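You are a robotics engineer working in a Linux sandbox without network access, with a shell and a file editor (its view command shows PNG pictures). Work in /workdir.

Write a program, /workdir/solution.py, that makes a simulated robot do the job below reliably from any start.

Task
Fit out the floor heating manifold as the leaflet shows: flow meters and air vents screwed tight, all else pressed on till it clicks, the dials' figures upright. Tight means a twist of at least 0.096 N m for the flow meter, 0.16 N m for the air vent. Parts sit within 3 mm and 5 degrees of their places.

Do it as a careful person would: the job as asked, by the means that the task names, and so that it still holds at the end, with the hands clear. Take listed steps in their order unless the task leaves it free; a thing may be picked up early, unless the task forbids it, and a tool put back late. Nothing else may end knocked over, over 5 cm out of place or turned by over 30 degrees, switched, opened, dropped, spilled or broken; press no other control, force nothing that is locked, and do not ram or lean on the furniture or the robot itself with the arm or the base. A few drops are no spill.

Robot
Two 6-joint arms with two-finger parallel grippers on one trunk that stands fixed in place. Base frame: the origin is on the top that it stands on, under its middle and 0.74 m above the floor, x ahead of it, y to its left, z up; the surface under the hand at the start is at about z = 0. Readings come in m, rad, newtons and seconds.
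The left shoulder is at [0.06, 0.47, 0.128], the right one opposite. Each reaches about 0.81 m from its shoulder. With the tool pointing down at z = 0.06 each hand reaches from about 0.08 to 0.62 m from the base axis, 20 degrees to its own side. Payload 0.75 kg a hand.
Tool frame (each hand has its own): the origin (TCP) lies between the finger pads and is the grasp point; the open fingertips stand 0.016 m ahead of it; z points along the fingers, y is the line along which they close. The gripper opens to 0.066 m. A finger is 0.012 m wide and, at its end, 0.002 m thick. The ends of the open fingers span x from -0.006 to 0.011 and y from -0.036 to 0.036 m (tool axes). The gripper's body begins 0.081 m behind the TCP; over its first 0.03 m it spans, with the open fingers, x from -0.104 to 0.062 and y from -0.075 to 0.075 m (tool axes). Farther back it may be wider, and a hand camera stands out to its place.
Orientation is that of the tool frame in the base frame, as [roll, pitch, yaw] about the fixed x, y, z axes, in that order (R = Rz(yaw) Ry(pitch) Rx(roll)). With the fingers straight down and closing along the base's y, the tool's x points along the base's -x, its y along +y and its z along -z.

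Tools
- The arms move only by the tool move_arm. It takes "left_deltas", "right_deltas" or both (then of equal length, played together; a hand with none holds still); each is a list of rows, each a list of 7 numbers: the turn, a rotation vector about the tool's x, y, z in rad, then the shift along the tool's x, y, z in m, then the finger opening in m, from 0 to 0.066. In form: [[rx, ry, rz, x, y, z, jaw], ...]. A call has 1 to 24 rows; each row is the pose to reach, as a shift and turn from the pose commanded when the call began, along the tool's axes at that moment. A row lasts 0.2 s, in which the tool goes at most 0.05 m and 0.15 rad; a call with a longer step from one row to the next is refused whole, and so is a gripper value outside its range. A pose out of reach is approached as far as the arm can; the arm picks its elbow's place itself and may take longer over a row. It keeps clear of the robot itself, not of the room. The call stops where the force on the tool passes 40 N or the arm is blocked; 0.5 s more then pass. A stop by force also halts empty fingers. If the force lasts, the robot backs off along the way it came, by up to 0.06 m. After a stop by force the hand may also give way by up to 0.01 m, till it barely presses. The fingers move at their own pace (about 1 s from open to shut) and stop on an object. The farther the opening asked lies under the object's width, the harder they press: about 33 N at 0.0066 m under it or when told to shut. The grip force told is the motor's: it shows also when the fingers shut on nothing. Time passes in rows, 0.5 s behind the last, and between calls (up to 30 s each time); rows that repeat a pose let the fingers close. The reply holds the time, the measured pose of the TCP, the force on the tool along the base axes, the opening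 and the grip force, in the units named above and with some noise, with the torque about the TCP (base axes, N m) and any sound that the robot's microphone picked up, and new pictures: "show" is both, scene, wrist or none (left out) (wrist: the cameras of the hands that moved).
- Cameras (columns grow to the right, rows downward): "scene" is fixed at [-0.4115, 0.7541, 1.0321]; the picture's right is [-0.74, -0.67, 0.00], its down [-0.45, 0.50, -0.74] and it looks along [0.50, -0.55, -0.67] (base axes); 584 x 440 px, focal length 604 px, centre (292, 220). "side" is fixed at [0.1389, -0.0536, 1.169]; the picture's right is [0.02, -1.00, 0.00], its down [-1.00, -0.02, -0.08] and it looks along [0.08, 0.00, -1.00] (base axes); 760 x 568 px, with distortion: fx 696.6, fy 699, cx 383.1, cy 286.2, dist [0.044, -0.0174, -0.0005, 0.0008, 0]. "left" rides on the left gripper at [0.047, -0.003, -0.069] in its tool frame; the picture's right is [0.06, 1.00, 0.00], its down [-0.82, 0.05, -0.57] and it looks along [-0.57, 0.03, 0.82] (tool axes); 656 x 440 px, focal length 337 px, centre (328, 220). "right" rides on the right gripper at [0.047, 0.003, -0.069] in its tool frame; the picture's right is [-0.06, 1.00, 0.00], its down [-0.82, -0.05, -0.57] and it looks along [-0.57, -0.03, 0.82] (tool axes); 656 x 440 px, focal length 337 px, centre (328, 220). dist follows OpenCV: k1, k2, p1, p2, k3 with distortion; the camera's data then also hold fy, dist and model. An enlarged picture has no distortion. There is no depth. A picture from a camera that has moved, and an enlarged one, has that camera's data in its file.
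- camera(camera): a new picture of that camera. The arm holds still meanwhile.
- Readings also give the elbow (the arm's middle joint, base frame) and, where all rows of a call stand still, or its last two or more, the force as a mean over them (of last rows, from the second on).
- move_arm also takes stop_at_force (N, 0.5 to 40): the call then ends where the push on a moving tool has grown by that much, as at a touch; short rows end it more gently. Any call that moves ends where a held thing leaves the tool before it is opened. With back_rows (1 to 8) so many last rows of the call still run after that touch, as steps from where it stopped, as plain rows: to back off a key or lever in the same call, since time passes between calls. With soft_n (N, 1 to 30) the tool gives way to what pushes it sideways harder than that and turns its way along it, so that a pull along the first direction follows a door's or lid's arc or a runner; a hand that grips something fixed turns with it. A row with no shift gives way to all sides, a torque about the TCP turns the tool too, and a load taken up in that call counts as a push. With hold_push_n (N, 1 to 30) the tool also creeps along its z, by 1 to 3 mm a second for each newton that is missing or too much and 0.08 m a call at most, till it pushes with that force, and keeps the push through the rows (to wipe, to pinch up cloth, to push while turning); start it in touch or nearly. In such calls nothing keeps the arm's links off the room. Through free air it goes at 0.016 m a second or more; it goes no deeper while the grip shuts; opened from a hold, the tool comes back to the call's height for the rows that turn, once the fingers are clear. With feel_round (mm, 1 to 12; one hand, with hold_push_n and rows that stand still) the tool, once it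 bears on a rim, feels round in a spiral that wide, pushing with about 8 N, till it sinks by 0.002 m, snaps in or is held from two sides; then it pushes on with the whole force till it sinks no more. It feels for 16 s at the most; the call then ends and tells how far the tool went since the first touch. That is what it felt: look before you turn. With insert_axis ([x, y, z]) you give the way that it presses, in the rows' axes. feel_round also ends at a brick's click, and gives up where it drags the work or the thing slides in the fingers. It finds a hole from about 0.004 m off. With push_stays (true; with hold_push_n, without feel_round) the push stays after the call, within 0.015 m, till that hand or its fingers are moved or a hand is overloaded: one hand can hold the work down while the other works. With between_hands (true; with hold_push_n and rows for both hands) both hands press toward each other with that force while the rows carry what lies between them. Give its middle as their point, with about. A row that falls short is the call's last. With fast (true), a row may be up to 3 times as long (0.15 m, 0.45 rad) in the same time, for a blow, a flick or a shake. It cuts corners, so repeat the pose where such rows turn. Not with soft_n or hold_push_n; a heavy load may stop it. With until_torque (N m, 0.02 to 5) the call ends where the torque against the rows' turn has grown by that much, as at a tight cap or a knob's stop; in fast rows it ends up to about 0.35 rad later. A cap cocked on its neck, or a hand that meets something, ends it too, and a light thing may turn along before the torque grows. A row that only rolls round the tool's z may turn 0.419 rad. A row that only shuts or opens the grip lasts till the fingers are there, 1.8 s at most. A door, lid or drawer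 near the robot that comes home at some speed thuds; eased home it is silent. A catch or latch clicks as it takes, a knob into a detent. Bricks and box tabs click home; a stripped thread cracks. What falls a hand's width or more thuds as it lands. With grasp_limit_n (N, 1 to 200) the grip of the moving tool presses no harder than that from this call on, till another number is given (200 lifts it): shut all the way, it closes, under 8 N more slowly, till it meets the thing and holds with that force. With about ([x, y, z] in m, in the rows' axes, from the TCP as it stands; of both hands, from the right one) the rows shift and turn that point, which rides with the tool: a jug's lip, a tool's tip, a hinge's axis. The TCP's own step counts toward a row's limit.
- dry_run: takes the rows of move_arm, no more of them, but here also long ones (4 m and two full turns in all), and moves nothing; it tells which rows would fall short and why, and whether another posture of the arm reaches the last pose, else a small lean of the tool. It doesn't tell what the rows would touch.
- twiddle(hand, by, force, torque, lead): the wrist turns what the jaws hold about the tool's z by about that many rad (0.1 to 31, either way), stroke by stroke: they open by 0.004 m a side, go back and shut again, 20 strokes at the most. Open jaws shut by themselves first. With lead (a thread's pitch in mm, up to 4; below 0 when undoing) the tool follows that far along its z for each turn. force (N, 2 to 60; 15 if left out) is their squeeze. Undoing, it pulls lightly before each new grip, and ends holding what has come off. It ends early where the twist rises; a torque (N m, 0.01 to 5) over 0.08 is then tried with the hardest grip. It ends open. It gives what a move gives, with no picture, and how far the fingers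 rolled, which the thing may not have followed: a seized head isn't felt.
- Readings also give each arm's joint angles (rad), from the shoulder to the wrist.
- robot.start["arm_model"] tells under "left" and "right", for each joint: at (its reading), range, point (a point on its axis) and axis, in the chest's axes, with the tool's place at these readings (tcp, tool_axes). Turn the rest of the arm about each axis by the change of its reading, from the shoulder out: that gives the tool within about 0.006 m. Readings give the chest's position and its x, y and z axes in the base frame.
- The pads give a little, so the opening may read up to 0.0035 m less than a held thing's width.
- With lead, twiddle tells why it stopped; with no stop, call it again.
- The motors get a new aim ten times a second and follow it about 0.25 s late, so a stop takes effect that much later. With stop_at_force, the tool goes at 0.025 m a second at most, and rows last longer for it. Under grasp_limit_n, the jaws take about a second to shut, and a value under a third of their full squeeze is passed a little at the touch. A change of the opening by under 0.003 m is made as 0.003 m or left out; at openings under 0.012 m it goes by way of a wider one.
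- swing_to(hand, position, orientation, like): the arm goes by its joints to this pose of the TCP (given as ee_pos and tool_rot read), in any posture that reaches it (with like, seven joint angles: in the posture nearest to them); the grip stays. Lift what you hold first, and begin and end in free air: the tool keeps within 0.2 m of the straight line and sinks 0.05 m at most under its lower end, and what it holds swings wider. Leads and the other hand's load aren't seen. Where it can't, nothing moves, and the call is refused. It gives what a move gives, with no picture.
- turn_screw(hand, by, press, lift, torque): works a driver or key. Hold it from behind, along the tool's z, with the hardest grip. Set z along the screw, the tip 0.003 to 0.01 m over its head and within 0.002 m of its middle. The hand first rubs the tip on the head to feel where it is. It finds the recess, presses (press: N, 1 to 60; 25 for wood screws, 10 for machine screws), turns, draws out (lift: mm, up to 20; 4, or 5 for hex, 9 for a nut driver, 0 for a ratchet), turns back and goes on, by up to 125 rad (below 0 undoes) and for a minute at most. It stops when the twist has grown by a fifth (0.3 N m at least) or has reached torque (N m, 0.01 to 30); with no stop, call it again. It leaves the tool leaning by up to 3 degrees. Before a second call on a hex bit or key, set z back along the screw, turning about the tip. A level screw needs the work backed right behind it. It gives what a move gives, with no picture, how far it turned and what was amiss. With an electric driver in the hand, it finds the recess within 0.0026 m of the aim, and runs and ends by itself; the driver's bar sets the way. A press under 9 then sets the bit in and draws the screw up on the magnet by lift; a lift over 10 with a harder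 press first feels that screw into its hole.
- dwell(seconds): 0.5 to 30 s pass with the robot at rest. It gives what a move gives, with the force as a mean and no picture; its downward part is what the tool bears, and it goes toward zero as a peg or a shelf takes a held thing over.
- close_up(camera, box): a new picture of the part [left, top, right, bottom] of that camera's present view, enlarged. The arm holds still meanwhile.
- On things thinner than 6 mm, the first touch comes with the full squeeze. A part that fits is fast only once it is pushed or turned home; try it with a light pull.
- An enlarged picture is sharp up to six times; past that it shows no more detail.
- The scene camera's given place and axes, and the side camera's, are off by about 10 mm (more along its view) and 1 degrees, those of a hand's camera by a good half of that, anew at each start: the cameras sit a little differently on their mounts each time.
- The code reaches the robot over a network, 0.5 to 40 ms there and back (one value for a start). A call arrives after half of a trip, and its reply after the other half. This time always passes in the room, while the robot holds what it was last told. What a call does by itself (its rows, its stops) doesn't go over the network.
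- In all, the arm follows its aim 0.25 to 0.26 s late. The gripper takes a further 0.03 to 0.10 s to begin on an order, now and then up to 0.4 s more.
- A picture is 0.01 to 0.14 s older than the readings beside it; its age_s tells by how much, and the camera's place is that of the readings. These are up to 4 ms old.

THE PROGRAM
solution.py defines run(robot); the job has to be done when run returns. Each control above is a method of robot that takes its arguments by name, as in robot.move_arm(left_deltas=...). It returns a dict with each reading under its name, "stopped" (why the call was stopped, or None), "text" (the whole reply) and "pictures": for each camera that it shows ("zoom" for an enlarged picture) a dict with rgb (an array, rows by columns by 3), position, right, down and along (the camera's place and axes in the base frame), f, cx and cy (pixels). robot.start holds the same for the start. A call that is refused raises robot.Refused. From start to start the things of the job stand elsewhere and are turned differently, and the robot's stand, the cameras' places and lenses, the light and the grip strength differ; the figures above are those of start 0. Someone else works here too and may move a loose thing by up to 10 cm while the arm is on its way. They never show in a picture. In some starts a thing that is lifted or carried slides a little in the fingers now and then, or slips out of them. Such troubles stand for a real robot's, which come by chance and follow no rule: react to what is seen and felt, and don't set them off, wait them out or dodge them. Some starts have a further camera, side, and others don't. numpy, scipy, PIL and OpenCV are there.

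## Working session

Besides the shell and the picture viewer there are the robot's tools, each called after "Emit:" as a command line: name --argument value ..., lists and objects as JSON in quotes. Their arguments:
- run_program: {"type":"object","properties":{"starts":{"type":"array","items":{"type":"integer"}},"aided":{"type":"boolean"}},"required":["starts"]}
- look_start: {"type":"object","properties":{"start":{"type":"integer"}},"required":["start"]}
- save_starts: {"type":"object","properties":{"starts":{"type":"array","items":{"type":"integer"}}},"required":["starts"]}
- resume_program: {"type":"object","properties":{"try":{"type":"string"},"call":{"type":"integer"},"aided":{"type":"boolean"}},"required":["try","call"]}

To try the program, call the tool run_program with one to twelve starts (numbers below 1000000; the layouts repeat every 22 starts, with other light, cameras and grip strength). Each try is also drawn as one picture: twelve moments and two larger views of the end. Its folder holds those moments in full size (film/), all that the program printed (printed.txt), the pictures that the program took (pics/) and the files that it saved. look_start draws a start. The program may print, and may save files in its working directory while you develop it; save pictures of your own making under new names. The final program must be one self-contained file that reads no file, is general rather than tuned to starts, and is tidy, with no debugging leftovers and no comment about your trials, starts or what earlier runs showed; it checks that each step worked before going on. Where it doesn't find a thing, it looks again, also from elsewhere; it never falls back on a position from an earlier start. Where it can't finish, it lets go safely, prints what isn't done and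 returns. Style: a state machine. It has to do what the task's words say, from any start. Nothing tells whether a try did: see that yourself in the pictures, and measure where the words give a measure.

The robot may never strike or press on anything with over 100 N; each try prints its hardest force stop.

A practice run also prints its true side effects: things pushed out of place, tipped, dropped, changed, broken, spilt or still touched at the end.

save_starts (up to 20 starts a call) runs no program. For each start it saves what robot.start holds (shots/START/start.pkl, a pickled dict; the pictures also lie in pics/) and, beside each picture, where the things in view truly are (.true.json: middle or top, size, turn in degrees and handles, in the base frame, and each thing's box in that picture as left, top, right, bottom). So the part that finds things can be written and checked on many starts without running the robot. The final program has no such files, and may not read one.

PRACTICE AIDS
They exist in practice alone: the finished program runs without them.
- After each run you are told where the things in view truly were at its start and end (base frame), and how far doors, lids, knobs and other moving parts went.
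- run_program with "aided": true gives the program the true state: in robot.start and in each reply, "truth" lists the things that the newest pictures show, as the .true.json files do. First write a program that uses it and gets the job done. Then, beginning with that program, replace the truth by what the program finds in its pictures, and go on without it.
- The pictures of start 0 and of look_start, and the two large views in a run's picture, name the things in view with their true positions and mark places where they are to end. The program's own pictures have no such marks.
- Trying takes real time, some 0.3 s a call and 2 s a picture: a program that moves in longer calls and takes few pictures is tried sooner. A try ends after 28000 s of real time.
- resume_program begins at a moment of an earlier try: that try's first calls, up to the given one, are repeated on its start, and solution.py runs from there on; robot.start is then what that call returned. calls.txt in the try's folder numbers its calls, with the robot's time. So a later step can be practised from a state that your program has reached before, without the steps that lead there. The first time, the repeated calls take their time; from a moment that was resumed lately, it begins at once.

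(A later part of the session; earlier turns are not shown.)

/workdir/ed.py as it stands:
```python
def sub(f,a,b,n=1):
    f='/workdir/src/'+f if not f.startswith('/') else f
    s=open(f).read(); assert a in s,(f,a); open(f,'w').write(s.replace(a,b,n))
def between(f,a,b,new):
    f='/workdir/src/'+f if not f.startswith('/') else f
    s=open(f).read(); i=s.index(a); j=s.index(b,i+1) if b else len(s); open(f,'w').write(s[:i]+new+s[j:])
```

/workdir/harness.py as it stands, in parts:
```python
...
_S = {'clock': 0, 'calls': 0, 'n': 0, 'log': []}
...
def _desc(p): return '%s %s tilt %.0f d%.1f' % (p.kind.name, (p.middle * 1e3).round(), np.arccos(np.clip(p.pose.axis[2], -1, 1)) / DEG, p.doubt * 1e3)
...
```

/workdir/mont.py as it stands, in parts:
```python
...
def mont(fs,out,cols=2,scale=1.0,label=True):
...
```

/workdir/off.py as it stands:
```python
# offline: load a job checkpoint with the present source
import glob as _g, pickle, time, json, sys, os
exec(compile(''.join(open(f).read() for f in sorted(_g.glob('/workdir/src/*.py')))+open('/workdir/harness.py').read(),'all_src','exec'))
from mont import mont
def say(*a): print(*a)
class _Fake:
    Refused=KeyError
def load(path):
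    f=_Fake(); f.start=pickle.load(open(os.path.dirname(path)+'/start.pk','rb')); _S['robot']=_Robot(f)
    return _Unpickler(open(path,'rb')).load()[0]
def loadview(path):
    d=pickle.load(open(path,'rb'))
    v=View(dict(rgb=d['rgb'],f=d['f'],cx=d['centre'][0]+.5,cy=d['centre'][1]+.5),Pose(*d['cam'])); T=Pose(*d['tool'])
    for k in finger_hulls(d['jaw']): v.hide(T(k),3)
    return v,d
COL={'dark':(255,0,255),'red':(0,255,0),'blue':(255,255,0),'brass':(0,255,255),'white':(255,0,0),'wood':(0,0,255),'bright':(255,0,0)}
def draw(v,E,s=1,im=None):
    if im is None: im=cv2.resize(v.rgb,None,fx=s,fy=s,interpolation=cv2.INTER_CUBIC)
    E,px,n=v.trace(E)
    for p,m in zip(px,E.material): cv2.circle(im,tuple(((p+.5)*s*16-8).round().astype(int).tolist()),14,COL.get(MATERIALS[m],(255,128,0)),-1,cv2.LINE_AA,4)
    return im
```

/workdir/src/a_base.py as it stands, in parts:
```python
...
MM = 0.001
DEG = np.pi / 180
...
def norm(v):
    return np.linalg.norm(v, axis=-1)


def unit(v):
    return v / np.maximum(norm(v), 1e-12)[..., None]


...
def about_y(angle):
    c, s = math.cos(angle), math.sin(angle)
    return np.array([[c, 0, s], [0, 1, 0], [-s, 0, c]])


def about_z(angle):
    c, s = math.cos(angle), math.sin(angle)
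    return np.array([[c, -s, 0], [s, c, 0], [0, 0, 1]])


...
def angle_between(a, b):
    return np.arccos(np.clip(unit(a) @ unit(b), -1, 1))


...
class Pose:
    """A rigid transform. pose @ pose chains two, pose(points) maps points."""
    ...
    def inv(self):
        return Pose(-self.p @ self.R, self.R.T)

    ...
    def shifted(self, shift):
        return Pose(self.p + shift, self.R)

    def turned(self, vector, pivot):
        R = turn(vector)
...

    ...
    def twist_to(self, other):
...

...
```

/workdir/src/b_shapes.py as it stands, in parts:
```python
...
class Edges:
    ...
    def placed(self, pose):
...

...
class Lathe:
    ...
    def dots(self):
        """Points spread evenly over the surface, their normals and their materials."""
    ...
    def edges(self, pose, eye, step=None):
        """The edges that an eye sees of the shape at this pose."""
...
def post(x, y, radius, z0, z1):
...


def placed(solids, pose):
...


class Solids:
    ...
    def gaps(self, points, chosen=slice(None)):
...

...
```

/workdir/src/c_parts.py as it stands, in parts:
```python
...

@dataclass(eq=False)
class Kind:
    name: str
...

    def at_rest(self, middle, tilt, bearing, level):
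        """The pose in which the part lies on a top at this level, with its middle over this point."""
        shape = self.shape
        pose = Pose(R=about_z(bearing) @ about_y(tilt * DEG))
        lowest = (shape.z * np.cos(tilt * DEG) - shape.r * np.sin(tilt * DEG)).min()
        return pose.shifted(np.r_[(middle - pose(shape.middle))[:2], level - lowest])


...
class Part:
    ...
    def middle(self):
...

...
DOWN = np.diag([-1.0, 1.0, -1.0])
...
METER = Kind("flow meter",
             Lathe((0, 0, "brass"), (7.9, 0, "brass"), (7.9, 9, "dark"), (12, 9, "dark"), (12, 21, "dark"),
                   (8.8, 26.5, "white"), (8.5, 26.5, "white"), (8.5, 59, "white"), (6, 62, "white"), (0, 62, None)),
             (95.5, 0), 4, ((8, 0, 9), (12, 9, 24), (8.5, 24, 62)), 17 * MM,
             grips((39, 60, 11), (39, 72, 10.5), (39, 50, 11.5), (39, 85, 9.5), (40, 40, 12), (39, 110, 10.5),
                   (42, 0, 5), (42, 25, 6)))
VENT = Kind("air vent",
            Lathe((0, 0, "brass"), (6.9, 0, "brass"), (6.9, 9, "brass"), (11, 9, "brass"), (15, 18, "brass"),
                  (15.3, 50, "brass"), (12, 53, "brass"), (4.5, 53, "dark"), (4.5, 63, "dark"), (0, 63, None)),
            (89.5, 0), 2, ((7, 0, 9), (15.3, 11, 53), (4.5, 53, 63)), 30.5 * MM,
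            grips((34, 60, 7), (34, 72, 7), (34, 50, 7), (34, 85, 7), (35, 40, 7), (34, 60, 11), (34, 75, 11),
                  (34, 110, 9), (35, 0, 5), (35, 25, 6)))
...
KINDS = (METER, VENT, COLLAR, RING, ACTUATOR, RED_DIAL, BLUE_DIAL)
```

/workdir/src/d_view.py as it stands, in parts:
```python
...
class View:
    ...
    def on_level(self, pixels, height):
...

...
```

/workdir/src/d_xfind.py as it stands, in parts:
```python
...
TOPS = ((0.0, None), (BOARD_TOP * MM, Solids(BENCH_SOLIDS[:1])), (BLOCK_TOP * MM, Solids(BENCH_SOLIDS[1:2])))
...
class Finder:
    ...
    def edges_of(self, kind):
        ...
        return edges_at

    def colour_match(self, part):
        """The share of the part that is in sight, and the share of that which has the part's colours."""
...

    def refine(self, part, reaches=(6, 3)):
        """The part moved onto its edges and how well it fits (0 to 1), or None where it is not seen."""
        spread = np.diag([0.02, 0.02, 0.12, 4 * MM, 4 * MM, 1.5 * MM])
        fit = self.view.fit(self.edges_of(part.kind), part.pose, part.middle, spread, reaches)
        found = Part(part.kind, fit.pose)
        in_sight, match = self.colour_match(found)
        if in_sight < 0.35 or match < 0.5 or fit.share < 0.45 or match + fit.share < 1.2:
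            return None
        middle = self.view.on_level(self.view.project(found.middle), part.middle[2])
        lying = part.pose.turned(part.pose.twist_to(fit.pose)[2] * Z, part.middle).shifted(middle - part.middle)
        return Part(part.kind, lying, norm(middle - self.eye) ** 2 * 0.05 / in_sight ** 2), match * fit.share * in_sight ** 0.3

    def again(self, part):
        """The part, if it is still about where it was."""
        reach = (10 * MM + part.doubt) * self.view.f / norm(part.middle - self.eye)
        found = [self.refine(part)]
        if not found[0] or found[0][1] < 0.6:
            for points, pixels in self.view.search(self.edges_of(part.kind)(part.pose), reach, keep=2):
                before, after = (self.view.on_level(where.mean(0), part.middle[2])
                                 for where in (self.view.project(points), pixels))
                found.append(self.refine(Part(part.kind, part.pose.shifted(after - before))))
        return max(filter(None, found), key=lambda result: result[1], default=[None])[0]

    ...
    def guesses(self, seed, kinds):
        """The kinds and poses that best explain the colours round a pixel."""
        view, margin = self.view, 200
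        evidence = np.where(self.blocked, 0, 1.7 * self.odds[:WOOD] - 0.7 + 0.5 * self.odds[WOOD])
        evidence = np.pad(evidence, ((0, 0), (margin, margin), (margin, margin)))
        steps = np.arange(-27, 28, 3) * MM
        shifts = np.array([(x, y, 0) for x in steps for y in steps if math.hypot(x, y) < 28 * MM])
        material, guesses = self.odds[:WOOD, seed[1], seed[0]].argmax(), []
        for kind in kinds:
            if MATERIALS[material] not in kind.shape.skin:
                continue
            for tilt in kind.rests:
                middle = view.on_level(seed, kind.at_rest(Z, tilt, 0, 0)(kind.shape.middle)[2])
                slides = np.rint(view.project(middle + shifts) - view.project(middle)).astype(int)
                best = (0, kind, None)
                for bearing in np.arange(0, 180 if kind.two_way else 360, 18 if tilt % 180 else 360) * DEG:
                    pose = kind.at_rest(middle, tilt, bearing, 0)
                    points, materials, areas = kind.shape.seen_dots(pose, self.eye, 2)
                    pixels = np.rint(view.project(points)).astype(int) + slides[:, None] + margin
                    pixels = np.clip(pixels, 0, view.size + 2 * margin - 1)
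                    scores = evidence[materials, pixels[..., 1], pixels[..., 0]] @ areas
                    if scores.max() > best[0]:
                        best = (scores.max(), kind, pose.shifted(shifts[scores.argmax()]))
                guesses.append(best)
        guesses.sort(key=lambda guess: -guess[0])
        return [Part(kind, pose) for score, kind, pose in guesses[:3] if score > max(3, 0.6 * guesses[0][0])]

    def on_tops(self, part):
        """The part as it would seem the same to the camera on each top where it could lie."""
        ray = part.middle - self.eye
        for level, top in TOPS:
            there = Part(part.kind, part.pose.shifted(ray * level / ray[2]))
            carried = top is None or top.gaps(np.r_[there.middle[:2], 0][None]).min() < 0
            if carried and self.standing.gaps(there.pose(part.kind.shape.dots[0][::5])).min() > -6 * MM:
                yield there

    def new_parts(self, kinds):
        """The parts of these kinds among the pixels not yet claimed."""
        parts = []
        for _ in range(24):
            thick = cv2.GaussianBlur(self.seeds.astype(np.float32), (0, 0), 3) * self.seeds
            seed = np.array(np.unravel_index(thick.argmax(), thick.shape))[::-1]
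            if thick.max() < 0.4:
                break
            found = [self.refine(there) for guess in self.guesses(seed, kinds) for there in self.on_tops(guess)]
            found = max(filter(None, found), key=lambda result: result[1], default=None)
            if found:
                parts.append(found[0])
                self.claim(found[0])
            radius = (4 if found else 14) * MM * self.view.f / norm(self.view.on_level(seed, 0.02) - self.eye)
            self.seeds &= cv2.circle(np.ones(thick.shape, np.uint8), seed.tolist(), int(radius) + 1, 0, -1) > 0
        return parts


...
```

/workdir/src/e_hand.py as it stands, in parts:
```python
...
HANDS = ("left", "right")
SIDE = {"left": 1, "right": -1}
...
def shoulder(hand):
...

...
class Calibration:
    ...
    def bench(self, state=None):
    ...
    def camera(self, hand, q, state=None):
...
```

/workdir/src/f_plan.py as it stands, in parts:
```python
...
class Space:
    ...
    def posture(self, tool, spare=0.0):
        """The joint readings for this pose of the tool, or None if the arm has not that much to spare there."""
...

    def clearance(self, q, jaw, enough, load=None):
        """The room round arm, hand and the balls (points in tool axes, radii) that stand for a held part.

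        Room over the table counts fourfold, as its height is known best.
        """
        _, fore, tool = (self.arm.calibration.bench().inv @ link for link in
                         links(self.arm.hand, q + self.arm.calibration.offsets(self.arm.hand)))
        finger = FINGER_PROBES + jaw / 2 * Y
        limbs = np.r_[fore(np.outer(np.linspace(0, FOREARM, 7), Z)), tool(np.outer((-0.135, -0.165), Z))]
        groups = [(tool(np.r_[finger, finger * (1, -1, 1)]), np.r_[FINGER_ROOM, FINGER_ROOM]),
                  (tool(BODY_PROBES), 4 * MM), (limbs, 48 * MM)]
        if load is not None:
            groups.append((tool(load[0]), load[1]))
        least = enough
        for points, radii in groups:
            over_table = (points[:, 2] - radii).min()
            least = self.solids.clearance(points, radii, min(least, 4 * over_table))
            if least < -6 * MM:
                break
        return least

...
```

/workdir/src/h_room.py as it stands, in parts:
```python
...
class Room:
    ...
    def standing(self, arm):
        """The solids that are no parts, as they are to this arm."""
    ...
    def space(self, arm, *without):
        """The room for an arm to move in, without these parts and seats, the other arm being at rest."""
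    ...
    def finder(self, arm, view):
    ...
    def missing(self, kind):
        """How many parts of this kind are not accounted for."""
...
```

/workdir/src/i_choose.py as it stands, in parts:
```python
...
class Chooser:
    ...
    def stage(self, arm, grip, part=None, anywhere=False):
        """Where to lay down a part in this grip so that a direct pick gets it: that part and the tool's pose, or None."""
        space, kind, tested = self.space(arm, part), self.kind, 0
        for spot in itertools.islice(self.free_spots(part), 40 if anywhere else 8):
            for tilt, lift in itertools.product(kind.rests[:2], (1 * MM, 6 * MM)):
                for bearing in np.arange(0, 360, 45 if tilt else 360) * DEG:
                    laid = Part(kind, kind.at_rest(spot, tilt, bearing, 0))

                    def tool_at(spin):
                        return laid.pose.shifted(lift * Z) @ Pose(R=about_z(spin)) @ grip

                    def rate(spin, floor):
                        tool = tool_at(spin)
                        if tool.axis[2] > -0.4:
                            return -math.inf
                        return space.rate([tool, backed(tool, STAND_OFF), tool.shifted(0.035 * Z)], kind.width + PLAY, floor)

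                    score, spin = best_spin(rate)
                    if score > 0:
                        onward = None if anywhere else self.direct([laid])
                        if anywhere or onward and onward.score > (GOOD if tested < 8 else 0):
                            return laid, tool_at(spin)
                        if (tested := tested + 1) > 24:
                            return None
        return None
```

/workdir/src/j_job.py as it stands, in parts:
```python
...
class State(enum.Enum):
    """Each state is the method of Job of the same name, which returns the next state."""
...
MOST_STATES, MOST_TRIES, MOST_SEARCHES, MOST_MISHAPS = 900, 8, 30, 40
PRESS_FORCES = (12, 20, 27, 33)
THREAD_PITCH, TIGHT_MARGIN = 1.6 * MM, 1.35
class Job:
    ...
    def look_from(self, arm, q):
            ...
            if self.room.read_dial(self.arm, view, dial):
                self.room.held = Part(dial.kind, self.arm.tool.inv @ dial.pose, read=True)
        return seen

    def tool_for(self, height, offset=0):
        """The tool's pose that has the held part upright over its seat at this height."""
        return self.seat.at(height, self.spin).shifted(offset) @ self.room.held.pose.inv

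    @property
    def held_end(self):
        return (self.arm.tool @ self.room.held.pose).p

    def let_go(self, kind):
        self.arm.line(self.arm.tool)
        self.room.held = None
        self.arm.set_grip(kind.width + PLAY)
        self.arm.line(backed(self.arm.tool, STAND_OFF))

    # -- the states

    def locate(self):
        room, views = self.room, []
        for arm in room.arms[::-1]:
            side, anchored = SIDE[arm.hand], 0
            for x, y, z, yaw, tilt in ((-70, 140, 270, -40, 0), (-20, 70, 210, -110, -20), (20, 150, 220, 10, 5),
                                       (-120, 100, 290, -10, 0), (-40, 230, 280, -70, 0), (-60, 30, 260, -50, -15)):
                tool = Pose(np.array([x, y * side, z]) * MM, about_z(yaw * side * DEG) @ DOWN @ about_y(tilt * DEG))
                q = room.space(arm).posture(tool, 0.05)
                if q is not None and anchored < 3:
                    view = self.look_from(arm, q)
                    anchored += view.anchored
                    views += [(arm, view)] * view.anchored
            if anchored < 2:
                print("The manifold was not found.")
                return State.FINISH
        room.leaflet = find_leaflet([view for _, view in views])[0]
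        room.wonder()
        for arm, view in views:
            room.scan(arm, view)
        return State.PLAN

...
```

View /workdir/v/a.png

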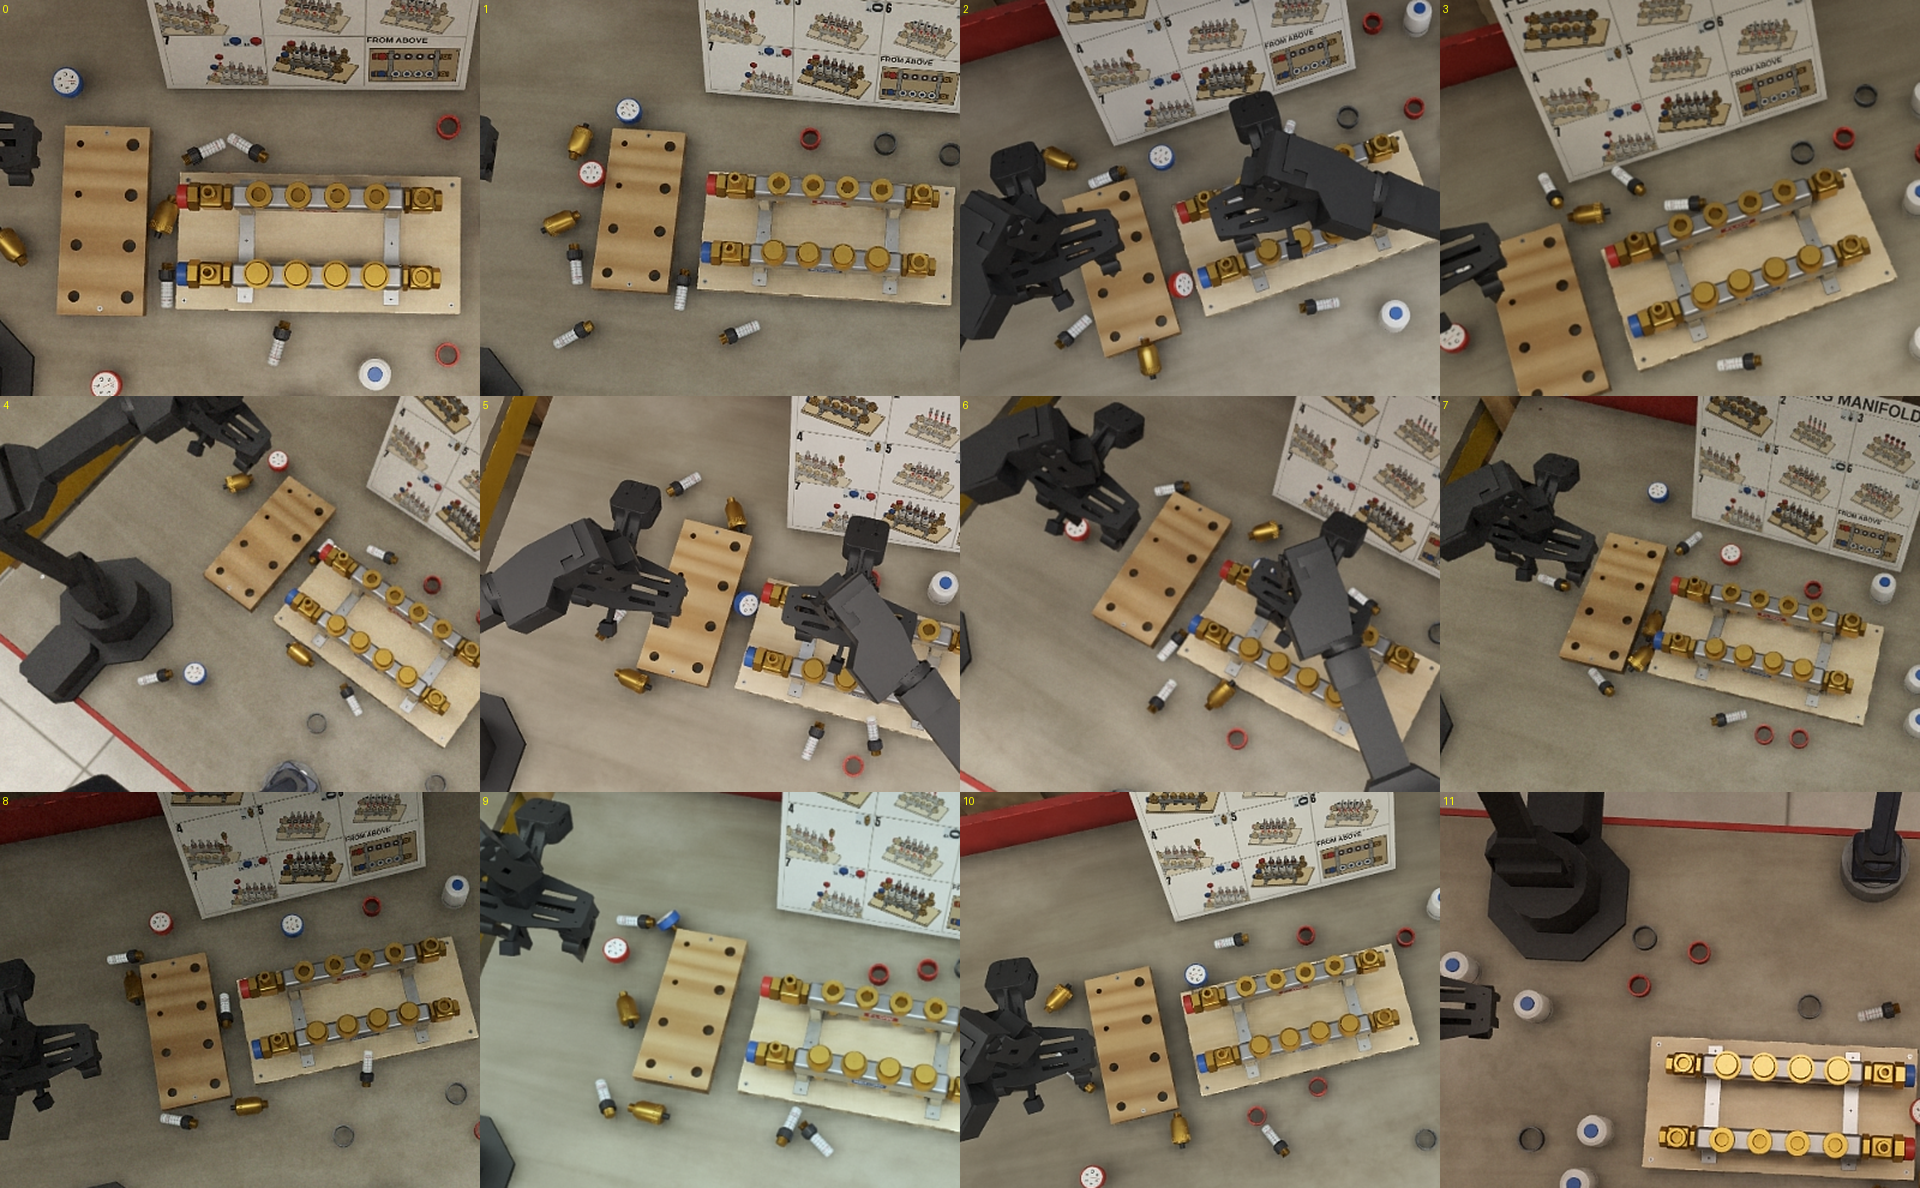

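View /workdir/v/b.png

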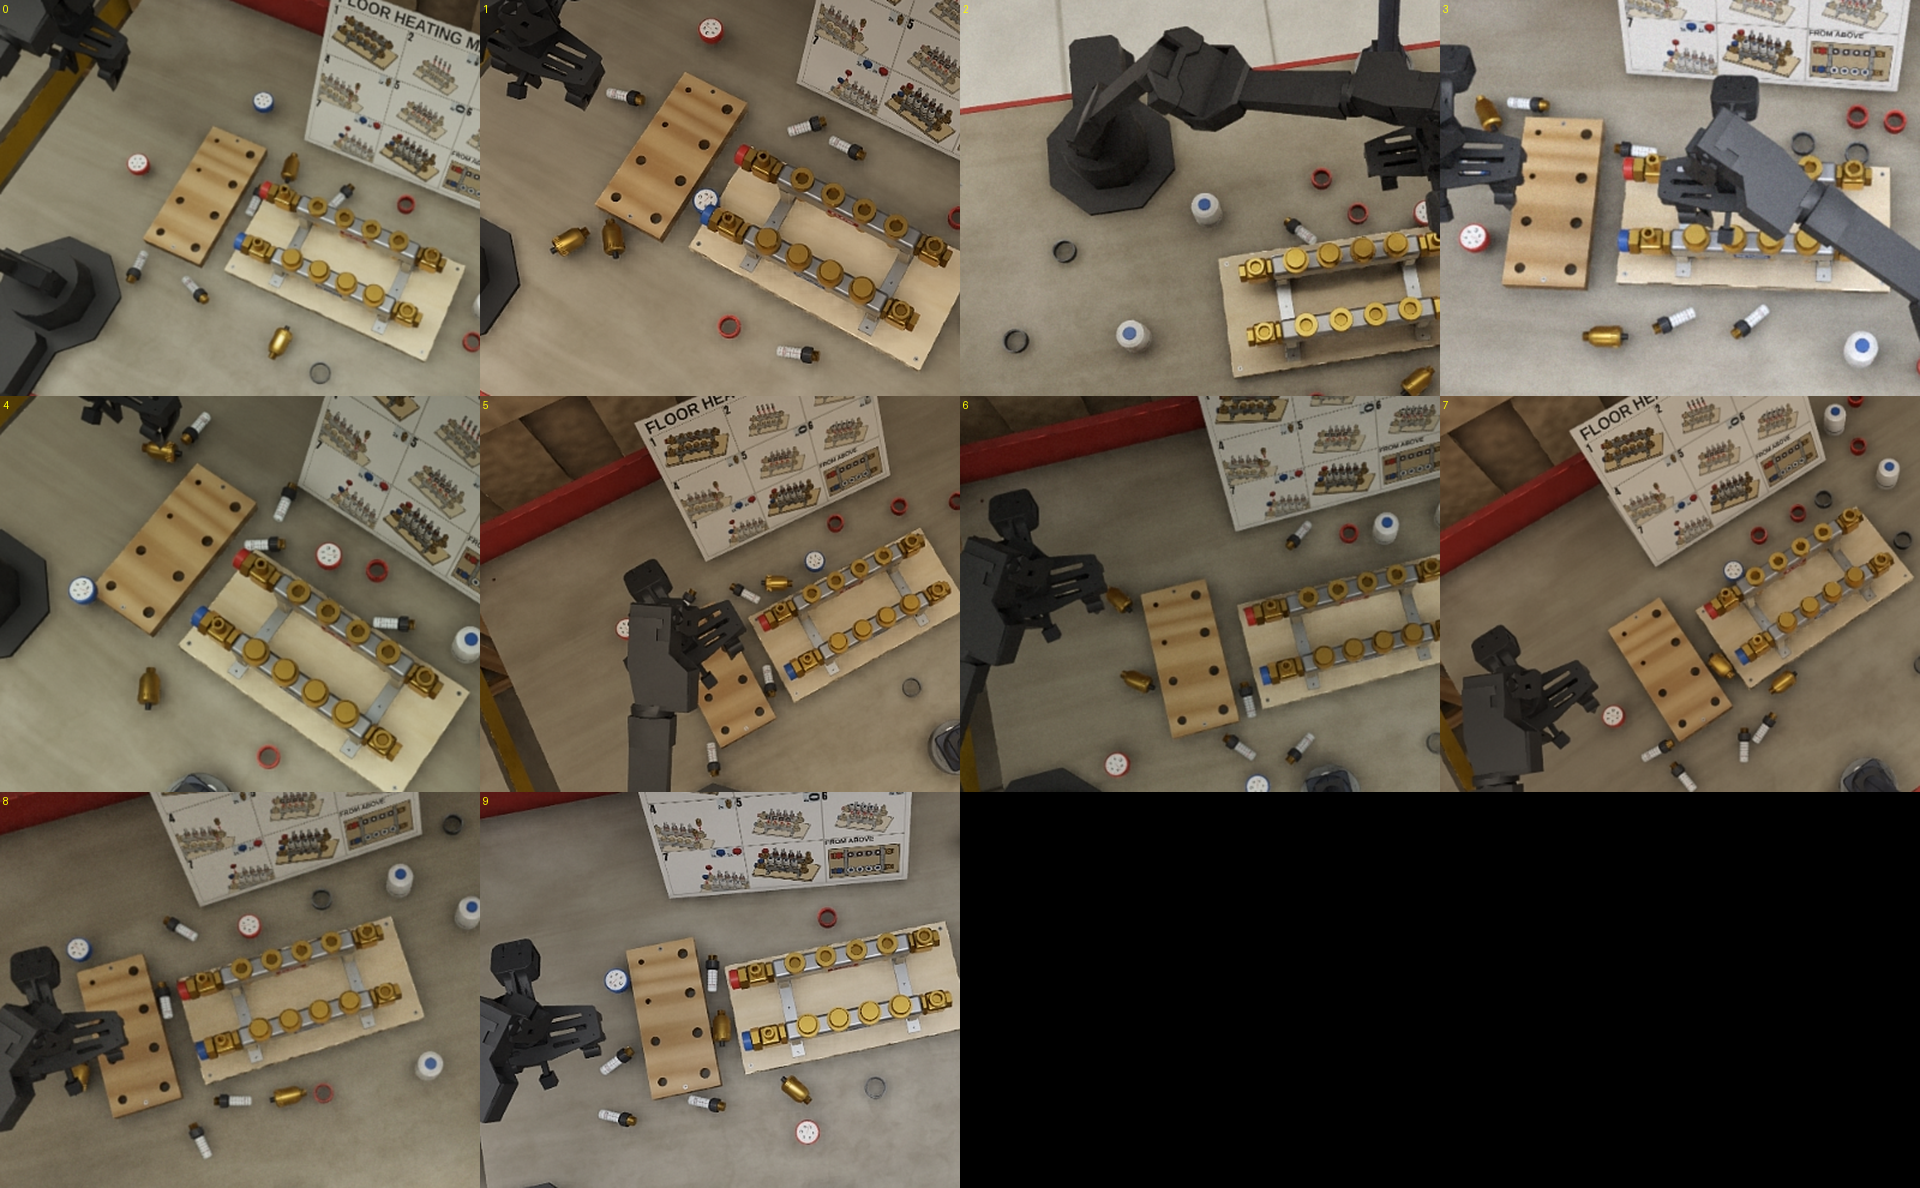

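```bash
cd /workdir && python3 - <<'E'
from ed import *
between('c_parts.py','    def at_rest(','@dataclass(eq=False)\nclass Part','''    def at_rest(self, middle, tilt, bearing):
        """The part lying on the table at this tilt (degrees), with its middle over this point."""
        part = Part(self, Pose(R=about_z(bearing) @ about_y(tilt * DEG)))
        return Part(self, part.pose.shifted(np.r_[(middle - part.middle)[:2], -part.lowest]))


''')
sub('c_parts.py','''    @property
    def solids(self):
        return placed([post(0, 0, *sizes)''','''    @property
    def tilt(self):
        return angle_between(self.pose.axis, Z)

    @property
    def lowest(self):
        shape = self.kind.shape
        return self.pose.p[2] + (shape.z * np.cos(self.tilt) - shape.r * np.sin(self.tilt)).min()

    @property
    def propped(self):
        return np.abs(np.array(self.kind.rests) * DEG - self.tilt).min() > 0.5 * DEG

    @property
    def solids(self):
        return placed([post(0, 0, *sizes)''')
between('d_xfind.py','    def refine(','    def again(','''    def dropped(self, part, level):
        """The part slid along the line of sight till it lies on this level."""
        ray = part.middle - self.eye
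        return Part(part.kind, part.pose.shifted(ray * (level - part.lowest) / ray[2]))

    def refine(self, part):
        """The part moved onto its edges and how well it fits (0 to 1), or None where it is not seen."""
        tipping = unit(np.cross(Z, part.pose.axis)) * part.propped
        spread = np.c_[np.diag([0.02, 0.02, 0.12, 4 * MM, 4 * MM, 1.5 * MM]), np.r_[0.1 * tipping, 0, 0, 0]]
        fit = self.view.fit(self.edges_of(part.kind), part.pose, part.middle, spread, (6, 6, 3)[not part.propped:])
        found = Part(part.kind, fit.pose)
        in_sight, match = self.colour_match(found)
        if in_sight < 0.35 or match < 0.5 or fit.share < 0.45 or match + fit.share < 1.2:
            return None
        spin = part.pose.twist_to(fit.pose)[:3]
        pose = part.pose.turned(spin @ tipping * tipping, part.middle).turned(spin[2] * Z, part.middle)
        found = self.dropped(Part(part.kind, pose.shifted(found.middle - part.middle)), part.lowest)
        found.doubt = norm(found.middle - self.eye) ** 2 * 0.05 / in_sight ** 2
        if part.propped and not -5 * MM < self.room_round(found) < 4 * MM:
            return None
        return found, match * fit.share * in_sight ** 0.3

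    def room_round(self, part):
        return self.standing.gaps(part.pose(part.kind.shape.dots[0][::3])).min()

''')
sub('d_xfind.py','''middle = view.on_level(seed, kind.at_rest(Z, tilt, 0, 0)(kind.shape.middle)[2])''','''middle = view.on_level(seed, kind.at_rest(Z, tilt, 0).middle[2])''')
sub('d_xfind.py','''pose = kind.at_rest(middle, tilt, bearing, 0)''','''pose = kind.at_rest(middle, tilt, bearing).pose''')
between('d_xfind.py','    def on_tops(','    def new_parts(','''    def lies(self, part):
        """The ways for a part to lie that seem much the same to the camera: on any top, or propped on its edge."""
        for level, top in TOPS:
            there = self.dropped(part, level)
            carried = top is None or top.gaps(there.middle[None] * (1, 1, 0)).min() < 0
            if carried and self.room_round(there) > -6 * MM:
                yield there
        if part.kind in (METER, VENT) and part.tilt > 1 and self.room_round(part) < -2 * MM:
            tipping = unit(np.cross(Z, part.pose.axis))
            for angle in np.outer(np.arange(8, 37, 4), (-1, 1)).ravel() * DEG:
                there = self.dropped(Part(part.kind, part.pose.turned(angle * tipping, part.middle)), 0)
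                if self.room_round(there) > -2 * MM:
                    yield there
                    break

''')
sub('d_xfind.py','self.on_tops(guess)','self.lies(guess)')
sub('i_choose.py','laid = Part(kind, kind.at_rest(spot, tilt, bearing, 0))','laid = kind.at_rest(spot, tilt, bearing)')
between('j_job.py','    def locate(self):','        room.leaflet =','''    def locate(self):
        room, views = self.room, []
        for arm in room.arms[::-1]:
            side, anchored = SIDE[arm.hand], 0
            for x, y, z, yaw, tilt in FIRST_VIEWS:
                tool = Pose(np.array([x, y * side, z]) * MM, about_z(yaw * side * DEG) @ DOWN @ about_y(tilt * DEG))
                if anchored < 3 and (q := room.space(arm).nearest_posture(tool)) is not None:
                    view = self.look_from(arm, q)
                    anchored += view.anchored
                    views += [(arm, view)] * view.anchored
            if anchored < 2:
                print("The manifold was not found.")
                return State.FINISH
''')
sub('j_job.py','''PRESS_FORCES =''','''# Poses of the left tool from which to look at the manifold: x, y, z in mm, yaw and tilt in degrees.
FIRST_VIEWS = ((-125, 120, 280, -25, 5), (-20, 70, 210, -110, -20), (20, 150, 220, 10, 5), (-70, 140, 270, -40, 0),
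               (-40, 230, 280, -70, 0), (-60, 30, 260, -50, -15), (-150, 40, 260, 0, 10))
PRESS_FORCES =''')
sub('f_plan.py','''    def clearance(self, q, jaw, enough, load=None):''','''    def nearest_posture(self, tool):
        """The same for this pose, drawn toward the shoulder as far as needed."""
        inward = unit((self.arm.calibration.bench().inv(shoulder(self.arm.hand)) - tool.p) * (1, 1, 0))
        postures = (self.posture(tool.shifted(step * 0.015 * inward), 0.05) for step in range(12))
        return next((q for q in postures if q is not None), None)

    def clearance(self, q, jaw, enough, load=None):''')
E
cat > t33.py <<'E'
exec(open('off.py').read())
run=sys.argv[1]
job=load(run+'/world.pk'); room=job.room; B=room.calibration.bench()
s=int(run.split('start')[-1])%22
T=json.load(open(f'shots/{s}/pics/000_scene.true.json'))['things']
print([room.missing(k) for k in KINDS])
room.loose=[]; _S['known']={}
out=[]
for f in sorted(_g.glob(run+'/v*.pk')):
    v,d=loadview(f); arm=room.arms[HANDS.index(d['hand'])]
    for a,q in zip(room.arms,d['other']): a.q=q
    t=time.time(); parts=room.finder(arm,v).new_parts(KINDS)
    pp=[p for p in parts if p.propped]
    print(f[-8:],len(parts),'%.1fs'%(time.time()-t),[(_desc(p),B(p.middle)*1e3) for p in pp])
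    im=v.rgb.copy()
    for p in parts: draw(v,p.kind.shape.edges(p.pose,v.camera.p),1,im)
    out.append(im)
mont(out[:12],'v/a.png',4,.7)
E
python3 t33.py runs/019_start8
```

```text
[1, -4, -1, 1, -1, 0, -2]
v0005.pk 6 1.3s [('flow meter [-108.    4.   21.] tilt 64 d37.8', array([260.3, -20. ,  21.4]))]
v0007.pk 4 1.4s [('flow meter [-108.    4.   21.] tilt 63 d6.3', array([260.6, -20.4,  21.6]))]
v0009.pk 6 0.8s []
v0012.pk 5 2.5s [('flow meter [-108.    4.   18.] tilt 71 d6.1', array([260. , -20.4,  19.2]))]
v0014.pk 9 2.1s [('flow meter [-97.  13.  22.] tilt 60 d7.4', array([271.4, -11.9,  23. ]))]
v0016.pk 5 2.5s [('flow meter [ 41. 231.  18.] tilt 112 d4.3', array([413.9, 203.8,  18.9]))]
v0018.pk 6 2.6s [('flow meter [-109.    5.   20.] tilt 65 d6.1', array([259.7, -19.6,  21.1]))]
v0020.pk 6 2.5s []
v0022.pk 4 0.8s []
v0024.pk 2 3.5s [('flow meter [ 55. 227.  15.] tilt 104 d21.7', array([428.3, 199.5,  15.5])), ('flow meter [-99.   5.  22.] tilt 60 d11.7', array([269.7, -19.3,  22.9]))]
v0027.pk 2 3.0s []
v0030.pk 5 2.7s []
v0033.pk 3 3.0s [('flow meter [-109.    3.   19.] tilt 68 d9.3', array([259.3, -20.8,  20.1]))]
v0035.pk 6 2.3s []
v0037.pk 3 2.8s [('flow meter [-109.    6.   21.] tilt 64 d6.5', array([259.7, -18.4,  21.4]))]
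v0039.pk 4 2.6s [('flow meter [-109.    3.   18.] tilt 72 d31.4', array([259.9, -21.2,  18.9]))]
v0041.pk 0 3.2s []
v0043.pk 5 0.9s []
v0046.pk 2 0.7s []
v0048.pk 4 2.9s []
v0051.pk 6 1.4s [('flow meter [-106.    6.   17.] tilt 76 d10.2', array([262.9, -17.8,  17.7]))]
v0053.pk 3 0.9s []
v0055.pk 4 2.9s []
```

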